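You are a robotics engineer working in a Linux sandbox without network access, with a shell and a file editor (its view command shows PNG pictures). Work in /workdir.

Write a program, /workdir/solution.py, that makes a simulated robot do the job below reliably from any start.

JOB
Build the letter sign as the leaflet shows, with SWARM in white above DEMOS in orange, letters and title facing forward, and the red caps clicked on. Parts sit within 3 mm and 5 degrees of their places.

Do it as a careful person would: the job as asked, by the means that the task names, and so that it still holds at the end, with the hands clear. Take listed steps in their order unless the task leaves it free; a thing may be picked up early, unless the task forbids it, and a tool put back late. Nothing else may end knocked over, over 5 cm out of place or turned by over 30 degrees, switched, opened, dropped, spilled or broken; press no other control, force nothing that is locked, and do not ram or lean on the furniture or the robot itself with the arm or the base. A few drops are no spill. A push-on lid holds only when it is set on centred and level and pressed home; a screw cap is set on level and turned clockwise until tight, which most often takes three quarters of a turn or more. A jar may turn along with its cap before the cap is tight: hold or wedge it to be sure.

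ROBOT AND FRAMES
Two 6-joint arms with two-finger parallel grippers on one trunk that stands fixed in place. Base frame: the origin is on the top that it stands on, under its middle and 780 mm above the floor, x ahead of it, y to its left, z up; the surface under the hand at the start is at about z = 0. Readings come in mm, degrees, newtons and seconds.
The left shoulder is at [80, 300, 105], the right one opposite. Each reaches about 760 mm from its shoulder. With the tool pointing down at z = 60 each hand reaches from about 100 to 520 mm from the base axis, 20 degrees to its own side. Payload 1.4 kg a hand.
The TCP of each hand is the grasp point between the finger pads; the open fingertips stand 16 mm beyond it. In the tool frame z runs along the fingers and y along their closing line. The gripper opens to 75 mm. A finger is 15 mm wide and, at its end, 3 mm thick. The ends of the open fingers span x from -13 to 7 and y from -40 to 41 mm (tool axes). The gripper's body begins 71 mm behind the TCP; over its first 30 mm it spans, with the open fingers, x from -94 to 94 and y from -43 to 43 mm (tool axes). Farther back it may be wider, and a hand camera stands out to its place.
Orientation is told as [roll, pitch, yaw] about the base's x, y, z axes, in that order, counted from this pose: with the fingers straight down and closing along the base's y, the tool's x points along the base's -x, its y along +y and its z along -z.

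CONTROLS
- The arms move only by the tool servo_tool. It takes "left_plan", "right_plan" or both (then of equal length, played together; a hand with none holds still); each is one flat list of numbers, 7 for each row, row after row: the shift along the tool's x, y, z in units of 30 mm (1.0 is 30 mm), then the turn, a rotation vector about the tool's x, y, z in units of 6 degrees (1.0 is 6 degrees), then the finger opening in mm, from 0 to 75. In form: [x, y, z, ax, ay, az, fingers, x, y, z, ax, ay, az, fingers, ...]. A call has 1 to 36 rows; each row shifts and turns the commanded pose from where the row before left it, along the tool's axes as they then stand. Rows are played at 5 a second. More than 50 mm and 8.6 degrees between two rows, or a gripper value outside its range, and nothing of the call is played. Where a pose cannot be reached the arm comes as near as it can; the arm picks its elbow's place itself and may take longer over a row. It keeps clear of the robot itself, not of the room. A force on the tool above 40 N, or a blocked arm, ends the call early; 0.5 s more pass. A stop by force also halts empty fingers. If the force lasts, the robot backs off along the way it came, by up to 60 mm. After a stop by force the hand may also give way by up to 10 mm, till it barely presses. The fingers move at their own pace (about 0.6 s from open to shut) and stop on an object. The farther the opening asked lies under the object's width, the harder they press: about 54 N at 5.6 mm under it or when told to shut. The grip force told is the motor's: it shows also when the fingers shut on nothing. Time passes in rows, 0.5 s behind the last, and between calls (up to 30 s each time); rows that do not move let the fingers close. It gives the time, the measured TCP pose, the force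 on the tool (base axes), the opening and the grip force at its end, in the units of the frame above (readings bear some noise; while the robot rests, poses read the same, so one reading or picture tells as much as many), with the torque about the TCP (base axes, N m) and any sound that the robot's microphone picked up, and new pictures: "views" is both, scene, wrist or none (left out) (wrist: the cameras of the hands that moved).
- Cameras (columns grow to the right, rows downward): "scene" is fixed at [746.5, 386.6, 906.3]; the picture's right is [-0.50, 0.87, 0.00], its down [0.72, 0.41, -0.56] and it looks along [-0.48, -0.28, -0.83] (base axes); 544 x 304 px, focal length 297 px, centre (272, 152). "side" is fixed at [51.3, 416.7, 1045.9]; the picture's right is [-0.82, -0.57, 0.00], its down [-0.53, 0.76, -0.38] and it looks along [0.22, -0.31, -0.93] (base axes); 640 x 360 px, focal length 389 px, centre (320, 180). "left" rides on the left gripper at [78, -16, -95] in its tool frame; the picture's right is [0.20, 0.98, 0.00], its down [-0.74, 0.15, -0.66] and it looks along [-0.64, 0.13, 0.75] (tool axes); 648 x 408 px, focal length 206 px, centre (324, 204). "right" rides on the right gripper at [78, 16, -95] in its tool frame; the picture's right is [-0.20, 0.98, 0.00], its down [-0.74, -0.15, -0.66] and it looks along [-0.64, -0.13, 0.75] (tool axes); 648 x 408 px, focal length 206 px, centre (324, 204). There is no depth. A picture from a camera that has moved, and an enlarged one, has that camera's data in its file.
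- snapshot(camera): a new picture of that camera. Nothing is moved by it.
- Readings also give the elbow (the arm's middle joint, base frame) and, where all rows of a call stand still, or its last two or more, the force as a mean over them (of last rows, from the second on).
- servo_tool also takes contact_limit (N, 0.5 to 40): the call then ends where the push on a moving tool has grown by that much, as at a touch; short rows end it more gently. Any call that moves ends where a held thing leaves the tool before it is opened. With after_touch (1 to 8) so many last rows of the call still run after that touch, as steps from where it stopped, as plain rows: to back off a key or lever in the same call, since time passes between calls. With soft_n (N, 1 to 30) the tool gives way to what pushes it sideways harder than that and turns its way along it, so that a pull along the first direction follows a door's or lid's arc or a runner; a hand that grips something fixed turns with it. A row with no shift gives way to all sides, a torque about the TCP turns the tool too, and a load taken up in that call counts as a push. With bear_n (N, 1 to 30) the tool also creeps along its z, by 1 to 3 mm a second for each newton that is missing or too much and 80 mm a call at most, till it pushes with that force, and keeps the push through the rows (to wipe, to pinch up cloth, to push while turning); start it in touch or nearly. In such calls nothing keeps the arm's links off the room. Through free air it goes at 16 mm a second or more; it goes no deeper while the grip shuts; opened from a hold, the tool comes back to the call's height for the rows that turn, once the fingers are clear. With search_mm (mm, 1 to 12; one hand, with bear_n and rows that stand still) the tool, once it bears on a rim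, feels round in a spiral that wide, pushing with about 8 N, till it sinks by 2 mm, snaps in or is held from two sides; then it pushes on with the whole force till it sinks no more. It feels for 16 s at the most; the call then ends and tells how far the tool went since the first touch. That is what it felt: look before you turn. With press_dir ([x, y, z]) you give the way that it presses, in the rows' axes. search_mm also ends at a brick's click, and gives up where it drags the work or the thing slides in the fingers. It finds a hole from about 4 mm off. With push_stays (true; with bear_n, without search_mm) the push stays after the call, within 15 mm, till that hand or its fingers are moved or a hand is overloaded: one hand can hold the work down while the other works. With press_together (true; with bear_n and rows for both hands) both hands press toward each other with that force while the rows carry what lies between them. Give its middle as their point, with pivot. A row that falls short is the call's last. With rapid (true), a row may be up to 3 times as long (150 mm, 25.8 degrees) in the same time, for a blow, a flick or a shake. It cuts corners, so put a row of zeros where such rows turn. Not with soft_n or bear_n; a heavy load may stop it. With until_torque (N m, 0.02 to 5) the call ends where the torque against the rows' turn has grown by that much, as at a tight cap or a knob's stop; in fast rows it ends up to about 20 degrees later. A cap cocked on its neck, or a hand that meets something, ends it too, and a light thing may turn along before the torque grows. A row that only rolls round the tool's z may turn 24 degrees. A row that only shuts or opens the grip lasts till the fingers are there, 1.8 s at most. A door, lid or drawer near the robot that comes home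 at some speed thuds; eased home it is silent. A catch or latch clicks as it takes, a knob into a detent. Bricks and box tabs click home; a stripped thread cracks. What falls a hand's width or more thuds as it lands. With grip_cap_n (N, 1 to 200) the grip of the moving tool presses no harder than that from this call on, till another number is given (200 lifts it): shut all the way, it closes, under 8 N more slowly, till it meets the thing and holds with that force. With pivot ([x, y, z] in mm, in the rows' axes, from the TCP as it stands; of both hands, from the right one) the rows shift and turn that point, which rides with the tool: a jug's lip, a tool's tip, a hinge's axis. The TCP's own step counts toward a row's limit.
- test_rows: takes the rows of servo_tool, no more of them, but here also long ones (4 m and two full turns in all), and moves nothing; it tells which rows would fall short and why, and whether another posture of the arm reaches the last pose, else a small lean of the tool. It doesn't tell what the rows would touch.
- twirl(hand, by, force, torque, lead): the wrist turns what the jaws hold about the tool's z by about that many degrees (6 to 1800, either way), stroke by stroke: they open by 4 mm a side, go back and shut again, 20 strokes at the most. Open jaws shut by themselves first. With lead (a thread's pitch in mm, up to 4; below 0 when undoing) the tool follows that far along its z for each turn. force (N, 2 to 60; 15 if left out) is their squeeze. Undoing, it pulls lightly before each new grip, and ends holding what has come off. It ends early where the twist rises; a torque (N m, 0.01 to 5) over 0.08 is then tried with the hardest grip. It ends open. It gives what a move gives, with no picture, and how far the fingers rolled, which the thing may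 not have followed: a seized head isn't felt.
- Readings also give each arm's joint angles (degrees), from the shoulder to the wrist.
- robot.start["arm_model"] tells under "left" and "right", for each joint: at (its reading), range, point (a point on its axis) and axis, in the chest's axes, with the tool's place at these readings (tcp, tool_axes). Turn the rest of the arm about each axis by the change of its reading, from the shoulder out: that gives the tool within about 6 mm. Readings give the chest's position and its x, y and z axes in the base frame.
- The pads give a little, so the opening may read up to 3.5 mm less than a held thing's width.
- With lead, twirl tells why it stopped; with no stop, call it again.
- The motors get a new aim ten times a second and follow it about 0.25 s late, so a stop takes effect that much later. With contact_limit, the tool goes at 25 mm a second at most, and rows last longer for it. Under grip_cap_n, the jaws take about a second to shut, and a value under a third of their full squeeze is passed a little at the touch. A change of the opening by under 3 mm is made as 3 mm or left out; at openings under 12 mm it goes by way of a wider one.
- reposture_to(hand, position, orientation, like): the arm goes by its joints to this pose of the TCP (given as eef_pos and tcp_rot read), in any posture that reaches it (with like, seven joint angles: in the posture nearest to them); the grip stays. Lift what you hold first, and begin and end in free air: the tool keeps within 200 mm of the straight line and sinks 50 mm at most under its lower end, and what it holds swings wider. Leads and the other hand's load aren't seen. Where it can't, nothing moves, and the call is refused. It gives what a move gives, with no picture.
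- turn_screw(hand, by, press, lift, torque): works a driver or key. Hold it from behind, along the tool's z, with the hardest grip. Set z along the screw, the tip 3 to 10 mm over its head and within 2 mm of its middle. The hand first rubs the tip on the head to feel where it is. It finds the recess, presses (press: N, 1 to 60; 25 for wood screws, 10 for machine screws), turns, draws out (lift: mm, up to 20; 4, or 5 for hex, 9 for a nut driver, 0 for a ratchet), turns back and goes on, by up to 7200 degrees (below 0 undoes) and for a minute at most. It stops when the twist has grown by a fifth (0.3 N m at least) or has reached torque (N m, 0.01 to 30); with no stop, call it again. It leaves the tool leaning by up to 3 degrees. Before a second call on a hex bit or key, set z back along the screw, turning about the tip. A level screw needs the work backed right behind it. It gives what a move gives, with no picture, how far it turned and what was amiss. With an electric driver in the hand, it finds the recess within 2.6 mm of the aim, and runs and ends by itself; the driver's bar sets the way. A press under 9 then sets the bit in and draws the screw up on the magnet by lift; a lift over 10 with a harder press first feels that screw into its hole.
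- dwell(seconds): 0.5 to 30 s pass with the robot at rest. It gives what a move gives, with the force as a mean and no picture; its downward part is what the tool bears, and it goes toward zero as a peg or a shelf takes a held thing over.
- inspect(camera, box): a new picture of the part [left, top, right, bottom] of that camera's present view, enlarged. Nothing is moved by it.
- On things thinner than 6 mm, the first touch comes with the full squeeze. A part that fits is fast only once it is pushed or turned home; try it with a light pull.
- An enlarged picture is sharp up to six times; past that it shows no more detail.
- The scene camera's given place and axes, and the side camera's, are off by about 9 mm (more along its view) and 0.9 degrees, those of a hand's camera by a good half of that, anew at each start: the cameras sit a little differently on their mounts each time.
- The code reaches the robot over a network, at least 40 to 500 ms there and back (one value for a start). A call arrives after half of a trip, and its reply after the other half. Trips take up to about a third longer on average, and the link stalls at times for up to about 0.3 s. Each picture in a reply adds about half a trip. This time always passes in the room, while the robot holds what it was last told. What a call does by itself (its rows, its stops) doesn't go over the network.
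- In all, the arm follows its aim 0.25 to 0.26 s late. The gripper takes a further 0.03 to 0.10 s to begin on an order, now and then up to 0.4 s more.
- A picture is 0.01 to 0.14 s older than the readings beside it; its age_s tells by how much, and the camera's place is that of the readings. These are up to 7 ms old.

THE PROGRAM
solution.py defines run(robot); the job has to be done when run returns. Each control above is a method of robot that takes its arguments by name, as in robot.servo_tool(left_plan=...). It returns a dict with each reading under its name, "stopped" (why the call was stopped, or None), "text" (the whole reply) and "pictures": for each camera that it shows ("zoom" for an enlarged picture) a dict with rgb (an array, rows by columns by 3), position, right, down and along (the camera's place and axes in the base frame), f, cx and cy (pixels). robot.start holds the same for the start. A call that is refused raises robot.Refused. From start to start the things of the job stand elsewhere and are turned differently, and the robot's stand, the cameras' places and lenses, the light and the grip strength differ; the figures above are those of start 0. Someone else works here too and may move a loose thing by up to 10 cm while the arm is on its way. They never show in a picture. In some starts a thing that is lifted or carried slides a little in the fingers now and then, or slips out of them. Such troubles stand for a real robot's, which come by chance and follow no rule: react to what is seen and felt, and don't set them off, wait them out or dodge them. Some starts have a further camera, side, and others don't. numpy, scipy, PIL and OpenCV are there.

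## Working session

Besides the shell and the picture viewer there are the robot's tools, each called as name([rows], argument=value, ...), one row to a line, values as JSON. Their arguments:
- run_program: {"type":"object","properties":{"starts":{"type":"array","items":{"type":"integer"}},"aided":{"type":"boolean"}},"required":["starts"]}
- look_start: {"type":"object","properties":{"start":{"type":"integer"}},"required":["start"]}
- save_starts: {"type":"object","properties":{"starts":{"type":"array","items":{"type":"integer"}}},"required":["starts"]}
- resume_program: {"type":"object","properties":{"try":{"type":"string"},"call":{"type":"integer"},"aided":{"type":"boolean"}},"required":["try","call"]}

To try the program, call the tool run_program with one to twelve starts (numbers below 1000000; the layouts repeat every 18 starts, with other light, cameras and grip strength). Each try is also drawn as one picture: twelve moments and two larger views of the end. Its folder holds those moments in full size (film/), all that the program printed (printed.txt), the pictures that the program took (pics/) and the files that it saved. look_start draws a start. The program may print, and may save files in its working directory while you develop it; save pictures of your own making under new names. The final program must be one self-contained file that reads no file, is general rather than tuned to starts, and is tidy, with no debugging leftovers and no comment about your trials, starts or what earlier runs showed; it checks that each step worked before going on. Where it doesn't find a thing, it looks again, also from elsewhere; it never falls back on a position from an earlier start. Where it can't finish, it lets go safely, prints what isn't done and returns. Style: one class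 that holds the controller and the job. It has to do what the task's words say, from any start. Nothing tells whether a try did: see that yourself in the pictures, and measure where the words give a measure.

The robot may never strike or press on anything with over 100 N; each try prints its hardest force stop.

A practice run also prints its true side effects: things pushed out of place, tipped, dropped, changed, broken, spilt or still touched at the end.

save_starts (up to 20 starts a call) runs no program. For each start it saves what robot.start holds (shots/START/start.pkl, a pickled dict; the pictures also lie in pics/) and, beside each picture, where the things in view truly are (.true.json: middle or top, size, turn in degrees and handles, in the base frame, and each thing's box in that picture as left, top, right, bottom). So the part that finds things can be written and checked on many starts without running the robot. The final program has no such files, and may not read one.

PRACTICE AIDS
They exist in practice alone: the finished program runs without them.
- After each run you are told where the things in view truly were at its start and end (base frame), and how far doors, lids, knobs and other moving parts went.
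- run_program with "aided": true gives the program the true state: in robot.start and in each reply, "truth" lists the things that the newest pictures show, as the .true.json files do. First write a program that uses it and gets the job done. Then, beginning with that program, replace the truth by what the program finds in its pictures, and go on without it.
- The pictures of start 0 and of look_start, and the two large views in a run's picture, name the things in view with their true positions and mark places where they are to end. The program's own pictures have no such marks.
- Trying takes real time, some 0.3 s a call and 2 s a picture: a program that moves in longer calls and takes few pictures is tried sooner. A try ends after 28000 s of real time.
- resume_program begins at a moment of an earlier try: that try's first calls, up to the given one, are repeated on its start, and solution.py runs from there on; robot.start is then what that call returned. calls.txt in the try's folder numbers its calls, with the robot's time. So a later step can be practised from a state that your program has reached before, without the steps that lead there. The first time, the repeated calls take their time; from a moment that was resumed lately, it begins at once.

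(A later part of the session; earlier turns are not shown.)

```bash
cd /workdir; cat src/p6*.py
```

```text
    # ------------------------------------------------------------ finding the parts

    def ground(self, places):
        """The height of the board or the table at these places."""
        if self.board is None:
            return np.full(np.shape(places)[:-1], BOARD_TOP)
        local = carry(inverse(self.pose(self.board)), np.asarray(places)[..., :2] @ np.eye(2, 3))
        return BOARD_TOP * (abs(local[..., :2]) < BOARD.shape.size[:2] / 2).all(-1)

    def on_edge(self, kind, pose):
        """Whether a part may lean on the board's edge: it reaches over the board, but its middle hardly does."""
        corners = carry(pose, kind.shape.corners + 3 * np.sign(kind.shape.corners - kind.shape.middle))
        support = carry(pose, kind.shape.middle)[:2] + circle(max(8, kind.shape.radius / 4))
        return kind not in (RAIL, BOARD) and self.ground(corners).max() > self.ground(support).min()

    def resting_doubt(self, kind, pose, across):
        reach = kind.shape.radius
        askew = max(rest[2, :3] @ pose[2, :3] for rest in kind.rests) < 0.99 and kind is not CAP
        height, tilt = (3, 250 / reach) if askew or self.on_edge(kind, pose) else (0.7, 40 / reach)
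        return spread(pose, across, height, tilt, across * 60 / max(reach, 25))

    def sliding_doubt(self, part, across):
        reach = max(part.kind.shape.radius, 25)
        return spread(self.pose(part), across, 0.2, 10 / reach, across * 60 / reach)

    def lay_down(self, part, pose, across):
        """Takes a part as lying loose here: exactly flat if it nearly is, away from the board's edge."""
        kind, doubt = part.kind, self.resting_doubt(part.kind, pose, across)
        middle = carry(pose, kind.shape.middle)
        for rest in kind.rests[:3]:
            level = pose @ inverse(rest)
            if tilt_of(level) < 3 and level[2, 3] < BOARD_TOP + 5 and not self.on_edge(kind, pose):
                pose = shift(*middle[:2], 0 if kind is BOARD else self.ground(middle)) @ turn(2, yaw_of(level)) @ rest
                doubt = spread(pose, across, 0.1, 4 / kind.shape.radius, across * 60 / max(kind.shape.radius, 25))
                break
        self.settle(part, None, pose, doubt)

    def crowded(self, points, margin=0):
        """Which points lie in a known part."""
        return clearances(points.reshape(-1, 1, 3), self.part_boxes()).min(1, initial=FAR).reshape(points.shape[:-1]) < margin

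    def plausible(self, kind, pose):
        """Whether a part at this pose lies in free room before the leaflet, and not where a false find did."""
        middle = carry(pose, kind.shape.middle)
        behind = self.board and self.board.sure and carry(inverse(self.site), middle)[1] > BOARD.shape.size[1] / 2 + 5
        false = any(other is kind and np.linalg.norm(place - middle) < 12 for other, place in self.phantoms)
        return not behind and not false and self.crowded(carry(pose, kind.shape.core[:50])).mean() < 0.13

    def candidates(self, kind, tiles, rests, count):
        """The likeliest poses of a kind of part, from a coarse search. tiles: (place, its views)."""
        step = min(15, np.degrees(6 / np.linalg.norm(kind.shape.size[:2] / 2)))
        poses = np.concatenate([turn(2, np.arange(0, 360 / (1 if i else len(kind.alike)), step)) @ rest
                                for i, rest in enumerate(kind.rests[:rests])])
        found, kept = [], []
        for place, views in tiles:
            there = shift(*place, 0 if kind is BOARD else self.ground(place)) @ poses
            scores = sum(worth * votes(view, kind, there) for view, worth in views)
            scores /= sum(worth for _, worth in views) + 0.3
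            found += [(scores[i].max(), shift(*TILE_PLACES[scores[i].argmax()]) @ there[i])
                      for i in np.argsort(-scores.max(1))[:3]]
        for _, pose in sorted(found, key=lambda entry: -entry[0]):
            marks = carry(pose @ np.array(kind.alike), kind.shape.middle + np.diag(kind.shape.size) / 2)
            if all(abs(marks - other).max((1, 2)).min() > 12 for other, _ in kept) and self.plausible(kind, pose):
                kept.append((marks[0], pose))
            if len(kept) == count:
                break
        return [pose for _, pose in kept]

    def seek(self, views, wanted, places, rests, least):
        """Finds what it can of the wanted parts, which are of one colour, in the tiles at these places."""
        big, others, tiles = wanted[0].shape.radius > 100, self.bodies([self.board]), []
        probes = places[:, None] @ np.eye(2, 3) + lattice([-10, 0, 10], [-10, 0, 10], [12, 20, 36])
        coloured = mean_map(views, probes, wanted[0].colour) * ~self.crowded(probes, 3)
        for place in places[(coloured.max(1) > 0.5) | (wanted[0] is BOARD)]:
            tiles.append((place, best_views(views, np.r_[place, 25] + lattice(*[[-20, 20]] * 3), 7 if big else 4)))
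        tiles = [tile for tile in tiles if tile[1]]
        finds = [self.appraise(views, kind, pose, others)
                 for kind in {kind.name: kind for kind in wanted}.values()
                 for pose in self.candidates(kind, tiles, rests, 3 + 2 * wanted.count(kind) + 2 * rests)]
        return self.adopt(finds, wanted, least)

    def carve(self, views, colour, cells):
        """Those of the cells that have this colour in most of the views that show them."""
        others, count, coloured = self.bodies([self.board]), 0.7, 0
        for view in views:
            rgb = sample(view.image, pixels(view, carry(inverse(view.pose), cells)))
            shown = in_sight(view, cells, others)
            count, coloured = count + shown, coloured + shown * likeness(rgb, colour) * (1 - likeness(rgb, "wood"))
        return cells[coloured / count > 0.5]

    def tumble(self, views, kind, middle):
        """Fits of a part that lies any way round, with its middle near this place."""
        others = self.bodies([self.board])
        views = best_views(views, middle + lattice(*[[-0.4, 0, 0.4]] * 3) * kind.shape.radius, 5, others)
        poses = np.tile(shift(*middle), (5000, 1, 1))
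        poses[:, :3, :3], poses[:, 2, 3] = Rotation.random(5000, CHANCE).as_matrix(), CHANCE.normal(middle[2], 4, 5000)
        if not views:
            return []
        for keep in (60, 30, 14):
            scores = np.vstack([sum(worth * votes(view, kind, batch @ shift(*-kind.shape.middle)) for view, worth in views)
                                for batch in np.array_split(poses, 8)])
            leaders = [shift(*TILE_PLACES[scores[i].argmax()]) @ poses[i] for i in np.argsort(-scores.max(1))[:keep]]
            poses = np.array([pose @ from_twist(twist) for pose in leaders
                              for twist in CHANCE.normal(size=(20, 6)) * [2, 2, 2, 0.1, 0.1, 0.1]])
        return [judge([view for view, _ in views], kind, pose @ shift(*-kind.shape.middle), doubts(2.5, 5), others)
                for pose in leaders]

    def rummage(self, views, kind, places):
        """Seeks a part that may lie on other parts or lean on them, where its colour fills some room."""
        cells = places[:, None] @ np.eye(2, 3) + lattice(*[[-11, -4, 4, 11]] * 2, np.arange(8, 140, 7))
        cells = cells[mean_map(views, cells, kind.colour) > 0.25]
        cells, radius = cells[~self.crowded(cells, 2)], kind.shape.radius
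        for _ in range(3):
            if not len(cells) or not len(cells := self.carve(views, kind.colour, cells)):
                break
            peak = cells[cKDTree(cells).query_ball_point(cells, radius * 0.6, return_length=True).argmax()]
            near = np.linalg.norm(cells - peak, axis=1) < radius
            views = views + self.sweep(cells[near], 3)
            lump, cells = self.carve(views, kind.colour, cells[near]), cells[~near]
            if len(lump) > radius / 4 and (found := self.adopt(self.tumble(views, kind, lump.mean(0)), [kind], 0.25)):
                return found
        return []

    def add_part(self, kind, pose, fresh):
        """sure: its pose can be relied on; fresh: not confirmed yet; strikes: how often it could not be picked up."""
        self.parts.append(self.add_frame(None, pose, 0, kind=kind, sure=not fresh, fresh=fresh, strikes=0))
        return self.parts[-1]

    def adopt(self, finds, wanted, least):
        """Takes the best of these finds as the wanted parts, still to be confirmed."""
        wanted, found = list(wanted), []
        for find in sorted(finds, key=lambda find: -find.score):
            if find.score > least and find.kind in wanted and self.plausible(find.kind, find.pose):
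                wanted.remove(find.kind)
                found.append(self.add_part(find.kind, find.pose, fresh=True))
                self.lay_down(found[-1], find.pose, 2)
        return found

    def appraise(self, views, kind, pose, others):
        """Judges a candidate. One on the board's edge may tilt to suit the pictures, so it counts for less."""
        chosen = [view for view, _ in best_views(views, carry(pose, kind.shape.core[:30]), 5, others)]
        find = judge(chosen, kind, pose, self.resting_doubt(kind, pose, 3), others)
        find.score -= 0.04 * self.on_edge(kind, find.pose)
        return find

    def identify(self, part, views, least):
        """Settles which of the parts that look alike this is and which way round it lies, or drops it."""
        others, pose = self.bodies([part, self.board]), self.pose(part)
        views = [view for view, _ in best_views(views, carry(pose, part.kind.shape.core[:30]), 6, others)]
        kinds = [kind for kind in LETTERS if kind.colour == part.kind.colour] if part.kind in LETTERS else [part.kind]
        poses = pose @ part.kind.twins
        if part.kind is CAP:
            poses = self.cap_poses(pose)
        best = max((judge(views, kind, twin, self.resting_doubt(kind, twin, 1.5), others)
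                    for kind in kinds for twin in poses if kind is CAP or twin[2, 2] > -0.7), key=lambda find: find.merit)
        if (best.score > least or best.merit > 40) and part.strikes < 4:
            part.kind, part.sure, part.fresh = best.kind, True, False
            self.lay_down(part, best.pose, 1)
            return
        if part.fresh or part.strikes >= 4:
            self.phantoms.append((part.kind, carry(pose, part.kind.shape.middle)))
        self.lose(part)

    def cap_poses(self, pose):
        """All the ways that a cap can rest at about this place."""
        middle = carry(pose, CAP.shape.middle)
        there = shift(*middle[:2], self.ground(middle))
        return [pose, there, there @ CAP.rests[2], *(there @ turn(2, np.arange(0, 360, 30)) @ CAP.rests[1])]

    def missing(self, colour):
        wanted = [kind for kind in KIT if kind.colour == colour]
        for part in self.parts:
            if part.kind in wanted:
                wanted.remove(part.kind)
        return wanted

    def tiles(self, margin, step=TILE):
        """Places on the board and up to this margin beside it or in front of it."""
        places = lattice(np.arange(110, 560, step), np.arange(-700, 900, step))
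        across, back, _ = carry(inverse(self.site), places @ np.eye(2, 3)).T
        length, depth, _ = BOARD.shape.size / 2
        return places[(abs(across) < length + margin) & (back < depth) & (back > -depth - 4 * margin)]

    def survey(self):
        """Looks the table over, calibrates the arms and finds the parts."""
        views, self.parts, self.board, self.floor = [], [], None, PARTS_HEIGHT
        for arm in self.arms:
            arm.gains = 1
            if arm.command is None:
                self.rejoin(arm, arm.joints - [0, 22, 0, 0, 0, 0])
        for arm, inward in zip(self.arms, (-1, 1)):
            for joints in ([12, -8, 0, -14, 15, 0], [35, 0, -8, -12, 0, -40]):
                self.travel(arm, np.array(joints) * [inward, 1, 1, 1, inward, inward])
                views.append(self.look(arm))
        grid = ground_grid(10) + [0, 0, 15]
        self.site[1, 3] = np.average(grid[..., 1], weights=mean_map(views, grid, "blue") ** 2 + 1e-6)
        self.half_width = 590
        points = np.pad(self.tiles(25, 50), ((0, 0), (0, 1)), constant_values=25) + [25, 0, 0]
        for arm in self.arms[::-1]:
            views += self.tour([arm], points, None, 7, 0.25)
            own = [view for view in views if view.arm is arm]
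            arm.lens.mount, arm.gains = find_mount(own), white_balance(own)
            for view in own:
                view.mount, view.image = arm.lens.mount, view.image * arm.gains
                mask_hand(view)
        self.find_large_parts(views)
        self.find_small_parts(views)
        self.floor = 0
        self.confirm([part for part in self.parts if not part.sure])
        self.lost = [(kind, None) for colour in COLOURS for kind in self.missing(colour)] + self.lost

    def find_large_parts(self, views):
        self.align_views(views)
        places = lattice(np.arange(120, 510, TILE), np.arange(-450, 660, TILE))
        rails = self.seek(views, [RAIL] * 2, places, 1, 0.2)
        if not rails:
            raise RuntimeError("the rails are not in sight")
        doubt = self.doubt.copy()
        self.calibrate(views, 1)
        self.doubt = doubt
        for view in views:
            self.revisit(view)
        middle = np.mean([self.pose(rail)[:2, 3] for rail in rails], 0)
        self.board, = self.seek(views, [BOARD], places[(abs(places - middle + [85, 0]) < [50, 80]).all(1)], 1, 0.1)
        self.seats[0].part, = self.seek(views, [BASE], places[(abs(places - middle + [140, 0]) < [150, 170]).all(1)], 1, 0.1)
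        self.refine(views, 1)
        for part in (*rails, self.seats[0].part):
            self.identify(part, views, 0.1)
        self.refine(views, 1)
        self.board.sure, pose = True, self.pose(self.board)
        self.site = pose @ HALF_TURNS[int(pose[0, 1] < 0)]

    def find_small_parts(self, views):
        for rests, least, margin in ((1, 0.42, 0), (1, 0.32, 25), (3, 0.25, 25)):
            for colour in ("orange", "red", "white", "grey"):
                if self.missing(colour):
                    self.seek(views, self.missing(colour), self.tiles(margin), rests, least)
        self.calibrate(views, 1)

    def refine(self, views, rounds):
        self.calibrate(views, rounds)
        for view in views:
            self.study(view, self.parts)

    def close_ups(self, parts):
        """Takes up to three enlarged pictures of each of these parts."""
        poses = np.array([self.pose(part) for part in parts])
        middles = np.array([carry(pose, part.kind.shape.middle) for part, pose in zip(parts, poses)])
        faces = np.array([pose[:3, part.kind.face] for part, pose in zip(parts, poses)])
        albums = [[] for _ in parts]
        for view in self.tour(self.arms, middles, faces, len(parts) + 2, 0.75):
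            self.study(view, self.parts)
            for part, album, gain in zip(parts, albums, view.gains):
                if gain > 0.04 and len(album) < 3:
                    album.append(self.look(view.arm, carry(self.pose(part), part.kind.shape.corners)))
                    self.study(album[-1], self.parts)
        return albums

    def confirm(self, parts):
        for part, album in zip(parts, self.close_ups(parts)):
            self.identify(part, album, 0.3)

    def sweep(self, places, count):
        """Views of these points, or of these places on the table, from above all that may stand there."""
        points, views = np.pad(places[::len(places) // 100 + 1], ((0, 0), (0, 3 - places.shape[1])), constant_values=25), []
        self.floor = SIGN_HEIGHT
        for view in self.tour(self.arms, points, None, count, 0.25):
            self.study(view, self.parts)
            views.append(view)
        self.floor = 0
        return views

    def find_sign(self):
        """Finds the base anew, with all that is on it."""
        base, group = self.seats[0].part, [seat.part for seat in self.seats if seat.part]
        before, places = self.pose(base), self.tiles(80)
        places = places[np.linalg.norm(places - before[:2, 3], axis=1) < 140]
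        self.parts = [part for part in self.parts if part not in group]
        try:
            views = self.sweep(places, 6)
            found = self.seek(views, [BASE], places, 1, 0.12)
        finally:
            self.parts = [part for part in self.parts if part.kind is not BASE] + group
        if not found:
            raise RuntimeError("the sign is not in sight")
        self.lay_down(base, max(self.pose(found[0]) @ BASE.twins, key=lambda pose: pose[:3, 0] @ before[:3, 0]), 3)
        for view in views * 2:
            self.study(view, self.parts)
        base.sure = True

    def search(self, kind, near=None):
        """Looks for a missing part, first round the place where it was lost, then all over the table."""
        views, count_before = [], self.missing(kind.colour).count(kind)
        for reach, count, margin in ((140, 4, 60), (280, 5, 60), (None, 12, 25), (None, 12, 80))[2 * (near is None):]:
            places = self.tiles(margin)
            if reach:
                places = places[np.linalg.norm(places - near[:2], axis=1) < reach]
            if not len(places):
                continue
            views += self.sweep(places, count)
            for rests, least in ((1, 0.4), (5, 0.25), (None, None))[:2 if kind is RAIL else 3]:
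                found = self.seek(views, self.missing(kind.colour), places, rests, least) if rests else self.rummage(views, kind, places)
                if found:
                    lost = list(self.lost)
                    self.confirm(found)
                    self.lost = lost
                if self.missing(kind.colour).count(kind) < count_before:
                    return
        self.phantoms = []
        raise RuntimeError(f"no {kind.name} is in sight")

    def loose(self, kind=None):
        return [part for part in self.parts if part.parent is None and (part.kind is kind if kind else part.kind not in (BOARD, BASE))]

    def mistrust(self, part):
        part.sure, part.strikes = False, part.strikes + 1

    def lose(self, part):
        self.lost.append((part.kind, self.pose(part)[:3, 3]))
        self.parts.remove(part)

    # ------------------------------------------------------------ looking

    def look(self, arm, points=None):
        """A view from a hand's camera; with points, an enlarged one that holds them."""
        self.note(self.reply)
        whole = np.array(arm.lens.mask.shape[::-1])
        corner, size = 0 * whole, whole
        if points is not None:
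            local = carry(inverse(self.pose(arm.tool) @ arm.lens.mount), points)
            spots = pixels(arm.lens, local)
            share = max((np.ptp(spots, axis=0) / whole).max() * 1.25, arm.lens.focus / local[:, 2].mean() / 3.2)
            size = whole * np.clip(share, 0.2, 1)
            corner = ((spots.min(0) + spots.max(0) - size) / 2).clip(0, whole - size)
        picture = self.robot.inspect(camera=arm.side, box=[int(edge) for edge in (*corner, *corner + size)])["pictures"]["zoom"]
        view = open_view(picture, arm=arm, joints=arm.joints, mount=arm.lens.mount, opening=self.reply[arm.side + "_opening"])
        view.image *= arm.gains
        mask_hand(view)
        self.revisit(view)
        return view

    def tour(self, arms, points, faces, count, fade):
        """Yields views that show these points well and from ever new sides. fade: how far one view meets a point's need."""
        arms = [arm for arm in arms if not arm.holds]
        need, each = np.ones((len(points), 6)), np.arange(len(points))
        cameras = {arm: self.tools_at(arm, arm.vantages) @ arm.lens.mount for arm in arms}
        worths = {arm: view_worth(arm.lens, cameras[arm], points, faces) for arm in arms}
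        for _ in range(count):
            self.note(self.reply)
            offers = []
            for arm, (worth, sides) in worths.items():
                ease = np.exp(-abs(arm.vantages - arm.joints).max(1) / 300) * (1 if arm is self.busy else 0.6)
                for _ in range(4):
                    best = np.argsort(-(worth * need[each, sides]).sum(1) * ease)[:40]
                    hands = carry(self.tools_at(arm, arm.vantages[best]), skin_at(WIDE_OPEN))
                    room = np.minimum(clearances(hands, self.obstacles(arm)).min(1), hands[..., 2].min(1) - self.floor)
                    worth[best] *= room[:, None] > 25
                    rays = unit(cameras[arm][best, None, :3, 3] - points)[:, :, None] * np.arange(40, 130, 20)[:, None]
                    open_lines = clearances((points[:, None] + rays).reshape(-1, 5, 3), self.part_boxes()).min(1, initial=FAR) > 3
                    worth[best] *= open_lines.reshape(len(best), -1)
                    gains = worth[best] * need[each, sides[best]]
                    offers += [(gain.sum() * ease[i], arm, i, gain) for i, gain in zip(best, gains)]
            _, arm, chosen, gains = max(offers, key=lambda offer: offer[0])
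            if gains.max() < 0.08:
                return
            worth, sides = (table[chosen, :, None] for table in worths[arm])
            need *= (1 - fade * worth) * (1 - 0.75 * worth * np.cos((np.arange(6) - sides) * np.pi / 3).clip(0) ** 2)
            worth[:] = 0
            arm.opening = WIDE_OPEN
            self.travel(arm, arm.vantages[chosen])
            view = self.look(arm)
            view.gains = gains
            yield view
```

```bash
cd /workdir; cat dev/hooks.py; ls runs/024_start14 | head -50; grep -n "PRINT\|SEAT" runs/024_start14/log.txt | cut -c1-200
```

```text
# ======================= development hooks
import sys, pickle, time, traceback, os
cv2.setNumThreads(1)
np.set_printoptions(precision=2,suppress=True,linewidth=200)
KINDS={k.name:k for k in KIT+[BOARD]}
class _P(pickle.Pickler):
    def persistent_id(self,o):
        if o is Record: return 'Record'
        if isinstance(o,Record) and hasattr(o,'twins'): return o.name
class _U(pickle.Unpickler):
    def persistent_load(self,k): return Record if k=='Record' else KINDS[k]
def dump_state(B,path,extra=None):
    d={k:v for k,v in vars(B).items() if k not in('robot','reply','survey')}
    _P(open(path,'wb')).dump((d,{k:v for k,v in B.reply.items() if k!='pictures'},extra))
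def load_state(path,robot=None):
    d,reply,extra=_U(open(path,'rb')).load();B=SignBuilder.__new__(SignBuilder);vars(B).update(d);B.robot=robot;B.reply=reply;B.snapped=False
    for k,v in dict(phantoms=[],leeway=0).items(): vars(B).setdefault(k,v)
    for p in B.parts: vars(p).setdefault('fresh',False);vars(p).setdefault('strikes',0)
    for a in B.arms:
        if not hasattr(a,'aim'): a.aim=forward(a.side,a.command);a.lead=np.zeros(3)
    return B,extra
def overlay(B,view,parts=None):
    im=(255*(view.image.clip(0,255)/255.)**.7).astype('u1')
    for part in parts or B.parts:
        s=sight(view,part.kind.shape,B.pose(part),B.bodies([part,B.board]),500)
        if s:
            for p in pixels(view,carry(inverse(view.pose)@B.pose(part),s[1])): cv2.circle(im,(int(p[0]*8),int(p[1]*8)),7,(0,255,0),-1,cv2.LINE_AA,3)
    return im
class Spy:
    def __init__(s,r): s.r=r;s.n=0;s.pics=0;s.start=r.start;s.Refused=r.Refused
    def __getattr__(s,k):
        f=getattr(s.r,k)
        def g(**a):
            s.n+=1;r=f(**a);s.pics+=len(r.get('pictures') or {})
            if k=='inspect': G.cam=camera_pose(r['pictures']['zoom']);return r
            if a.get('search_mm'): LOG('  SEARCHED',r[[k for k in a if k.endswith('_plan')][0][:-5]+'_force'],[l[:260] for l in r['text'].split('\n') if not l.startswith(('right_','chest','left_','truth','time'))])
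            if r.get('heard'): LOG('  HEARD',r['heard'])
            if r.get('stopped'): LOG('  STOPPED',r['stopped'][:200])
            if r['time']>globals().get('MAXTIME',1900): raise KeyboardInterrupt
            if globals().get('VERBOSE'): LOG('  RAW',[l for l in r['text'].split('\n') if not l.startswith(('right_','chest','left_joint','left_elbow','truth'))])
            if r.get('truth'): TRUTH.update({(t['name'],):t for t in r['truth'] if isinstance(t,dict)})
            return r
        return g
TRUTH={};G=Record(watch=None,B=None,f=None,k=0)
def LOG(*a):
    if G.f: print(f"[{G.B.robot.n} {G.B.reply.get('time',0):.0f}s]",*a,file=G.f,flush=True)
def short(k): return k.name.replace('white ','w').replace('orange ','o')
def where(B,p):
    T=B.pose(p);return f'{short(p.kind)}@{carry(T,p.kind.shape.middle).round().astype(int)} yaw{yaw_of(T):.0f} tilt{tilt_of(T):.0f}'
def hook(name):
    def deco(h):
        f=getattr(SignBuilder,name);setattr(SignBuilder,name,lambda B,*a,**k:h(B,lambda:f(B,*a,**k),*a,**k))
    return deco
@hook('look')
def _(B,f,arm,points=None):
    v=f();v.no=B.robot.pics;print(v.no,arm.side,v.opening,*arm.joints,file=open('views.txt','a'));m=G.cam[:3,3]-carry(read_tool(B.reply,arm.side),[77.85,16.15 if arm.side=='right' else -16.15,-94.9]);d=np.linalg.norm(m-vars(G).setdefault(arm.side,m))
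    return v
@hook('study')
def _(B,f,view,parts,restless=()):
    if not restless and not G.watch: return f()
    p=G.watch or restless[0][0];before=inverse(B.pose(view.arm.tool))@B.pose(p);t0=B.pose(view.arm.tool);r=f();after=inverse(B.pose(view.arm.tool))@B.pose(p)
    tw=to_twist(inverse(before)@after);tw[3:]/=DEGREE;tt=to_twist(inverse(t0)@B.pose(view.arm.tool));tt[3:]/=DEGREE
    LOG(f' see#{view.no} f{view.focus:.0f}',short(p.kind),f'{r.get(p,-1):.2f} d',tw.round(1),'tool',tt.round(1),' '.join(f'{short(q.kind)}{100*s:.0f}' for q,s in r.items() if q is not p))
    if SAVE: cv2.imwrite(f'o{view.no:03d}.jpg',overlay(B,view,list(r) or [p])[...,::-1],[1,85])
    return r
@hook('glide')
def _(B,f,arm,tool,step=7):
    a=B.pose(arm.tool);f();b=B.pose(arm.tool);e=to_twist(inverse(tool)@b)
    LOG(' glide',(tool-a)[:3,3].round(1),'err',(b-tool)[:3,3].round(1),(e[3:]/DEGREE).round(1),'q',(arm.joints-B.joints_for(arm,tool)).round(1),'F',B.reply[arm.side+'_force'],'lead',arm.lead.round(1))
@hook('travel')
def _(B,f,arm,goal):
    f();LOG(' travel',arm.side,np.round(goal).astype(int),B.pose(arm.tool)[:3,3].round().astype(int),'err',(arm.joints-goal).round(1))
@hook('rejoin')
def _(B,f,arm,j): LOG(' REJOIN',(arm.command-arm.joints).round(1) if arm.command is not None else '');f()
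@hook('set_fingers')
def _(B,f,arm,o):
    r=f();LOG(' fingers',o,'->',r,B.reply[arm.side+'_finger_force']);return r
@hook('next_grasp')
def _(B,f):
    g=f();T=B.pose(g.part)@g.pose;LOG('GRASP',B.seat.name,where(B,g.part),g.arm.side,f'cost {g.cost:.1f} w{g.width} lean {180-tilt_of(T):.0f} at',g.pose[:3,3].round());return g
@hook('choose_place')
def _(B,f,arm):
    p=f();LOG('PLACE',p.seat.name if p.seat else 'stage',p.pose[:3,3].round(),f'tilt {tilt_of(p.pose):.0f} lean {180-tilt_of(B.tool_for(arm,p)):.0f}');return p
@hook('search')
def _(B,f,kind,near=None): LOG('SEARCH',kind.name,near);f()
@hook('miss')
def _(B,f,*a):
    r=f();LOG(f' miss {r:.2f}');return r
@hook('height_over')
def _(B,f,*a):
    r=f();LOG(f' height {r:.2f}');return r
@hook('feel_in')
def _(B,f,arm,tool,up):
    r=f();LOG(' FELT aside',(r-tool)[:3,3].round(1),'z',round((B.pose(arm.tool)-tool)[2,3],1),'F',B.reply[arm.side+'_force']);return r
@hook('press_home')
def _(B,f,arm,tool,up):
    r=f();LOG(' pressed',r,(B.pose(arm.tool)-tool)[:3,3].round(1));return r
@hook('verify')
def _(B,f,seat,arm):
    p=G.watch=seat.part
    try: f()
    finally:
        G.watch=None;tw=to_twist(inverse(B.goal(seat))@B.pose(p));tw[3:]/=DEGREE;LOG('VERIFY',seat.name,tw.round(1),'ok' if seat.part else 'BAD')
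@hook('sits_right')
def _(B,f,seat,views,twins=()):
    J=[];global judge;j=judge
    def judge(*x):
        J.append(j(*x));return J[-1]
    try: r=f()
    finally: judge=j
    LOG('SITS',seat.name,r,[v.no for v in views],' '.join(f'{x.merit:.0f}/{x.score:.2f}' for x in J));return r
@hook('identify')
def _(B,f,part,views,least):
    a=where(B,part);J=[];global judge;j=judge
    def judge(*x):
        J.append(j(*x));return J[-1]
    try: f()
    finally: judge=j
    J.sort(key=lambda x:-x.merit)
    LOG('IDENT',a,'->',where(B,part) if part in B.parts else 'DROPPED',[v.no for v in views][:3],' '.join(f'{short(x.kind)} {x.merit:.0f}/{x.score:.2f}' for x in J[:3]))
    if SAVE and len(views)<4 and part in B.parts:
        for v in views: cv2.imwrite(f'o{v.no:03d}.jpg',overlay(B,v,[part])[...,::-1],[1,85])
@hook('find_small_parts')
def _(B,f,views):
    f();LOG('FOUND',len(B.parts),'missing',[k.name for c in COLOURS for k in B.missing(c)],f'cpu {time.process_time():.0f}')
@hook('fill')
def _(B,f,seat):
    i=B.seats.index(seat)
    dump_state(B,f'state{i}.pkl');LOG('SEAT',i,seat.name,f'cpu {time.process_time():.0f}')
    if i>LAST: return False
    return f()
def run(robot):
    spy=Spy(robot);G.f=open('log.txt','w');global print;pr=print
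    def print(*a,**k):
        if 'file' in k: return pr(*a,**k)
        if sys.exc_info()[0] not in(None,RuntimeError): LOG(traceback.format_exc())
        LOG('PRINT',*a);G.k+=1
        if G.k<=6 or a[0].__class__ is str and a[0].startswith(('Not','The')): pr(*[str(x).replace('Trying again: ','')[:70] for x in a])
        if G.k==int(globals().get('MAXFAIL',12)) or os.path.exists('/workdir/dev/STOP'): raise KeyboardInterrupt
    if RESUME:
        B,_=load_state(RESUME,spy);B.survey=lambda:None;G.B=B;B.note(robot.start)
    else: G.B=B=SignBuilder(spy)
    try: B.build()
    except KeyboardInterrupt: LOG('ABORT')
    except Exception: LOG(traceback.format_exc());print(traceback.format_exc()[-100:])
    LOG('END',f'cpu {time.process_time():.0f}')
calls.txt
film
film.png
log.txt
o020.jpg
o021.jpg
o022.jpg
o023.jpg
o024.jpg
o025.jpg
o026.jpg
o027.jpg
o028.jpg
o030.jpg
o031.jpg
o032.jpg
o033.jpg
o034.jpg
o036.jpg
o037.jpg
o038.jpg
o040.jpg
o041.jpg
o042.jpg
o043.jpg
o044.jpg
o046.jpg
o047.jpg
o048.jpg
o049.jpg
o050.jpg
o052.jpg
o053.jpg
o054.jpg
o055.jpg
o057.jpg
o058.jpg
o059.jpg
o060.jpg
o061.jpg
o063.jpg
o064.jpg
o065.jpg
o067.jpg
o068.jpg
o070.jpg
o071.jpg
o073.jpg
o109.jpg
o111.jpg
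61:[114 135s] SEAT 1 title cpu 38
139:[222 303s] PRINT Trying again: no clear way was found
141:[222 303s] PRINT Trying again: no clear way was found
143:[222 303s] PRINT Trying again: no clear way was found
145:[222 303s] PRINT Trying again: no clear way was found
147:[222 303s] PRINT Trying again: no clear way was found
149:[222 303s] PRINT Trying again: no clear way was found
151:[222 303s] PRINT Trying again: no clear way was found
153:[222 303s] PRINT Trying again: no clear way was found
155:[222 303s] PRINT Trying again: no clear way was found
157:[222 303s] PRINT Trying again: no clear way was found
197:[256 364s] SEAT 2 left riser cpu 77
248:[299 421s] SEAT 3 right riser cpu 81
277:[322 448s] SEAT 4 upper rail cpu 82
313:[348 477s] SEAT 5 lower rail cpu 83
354:[379 503s] SEAT 6 lower left cap cpu 86
410:[419 578s] PRINT Trying again: the lower left cap does not go in
472:[464 647s] SEAT 7 upper left cap cpu 91
519:[499 683s] SEAT 8 lower right cap cpu 93
551:[525 715s] SEAT 9 upper right cap cpu 95
586:[552 744s] SEAT 10 white S cpu 96
621:[582 790s] PRINT Trying again: the fingers met something beside the white S
```

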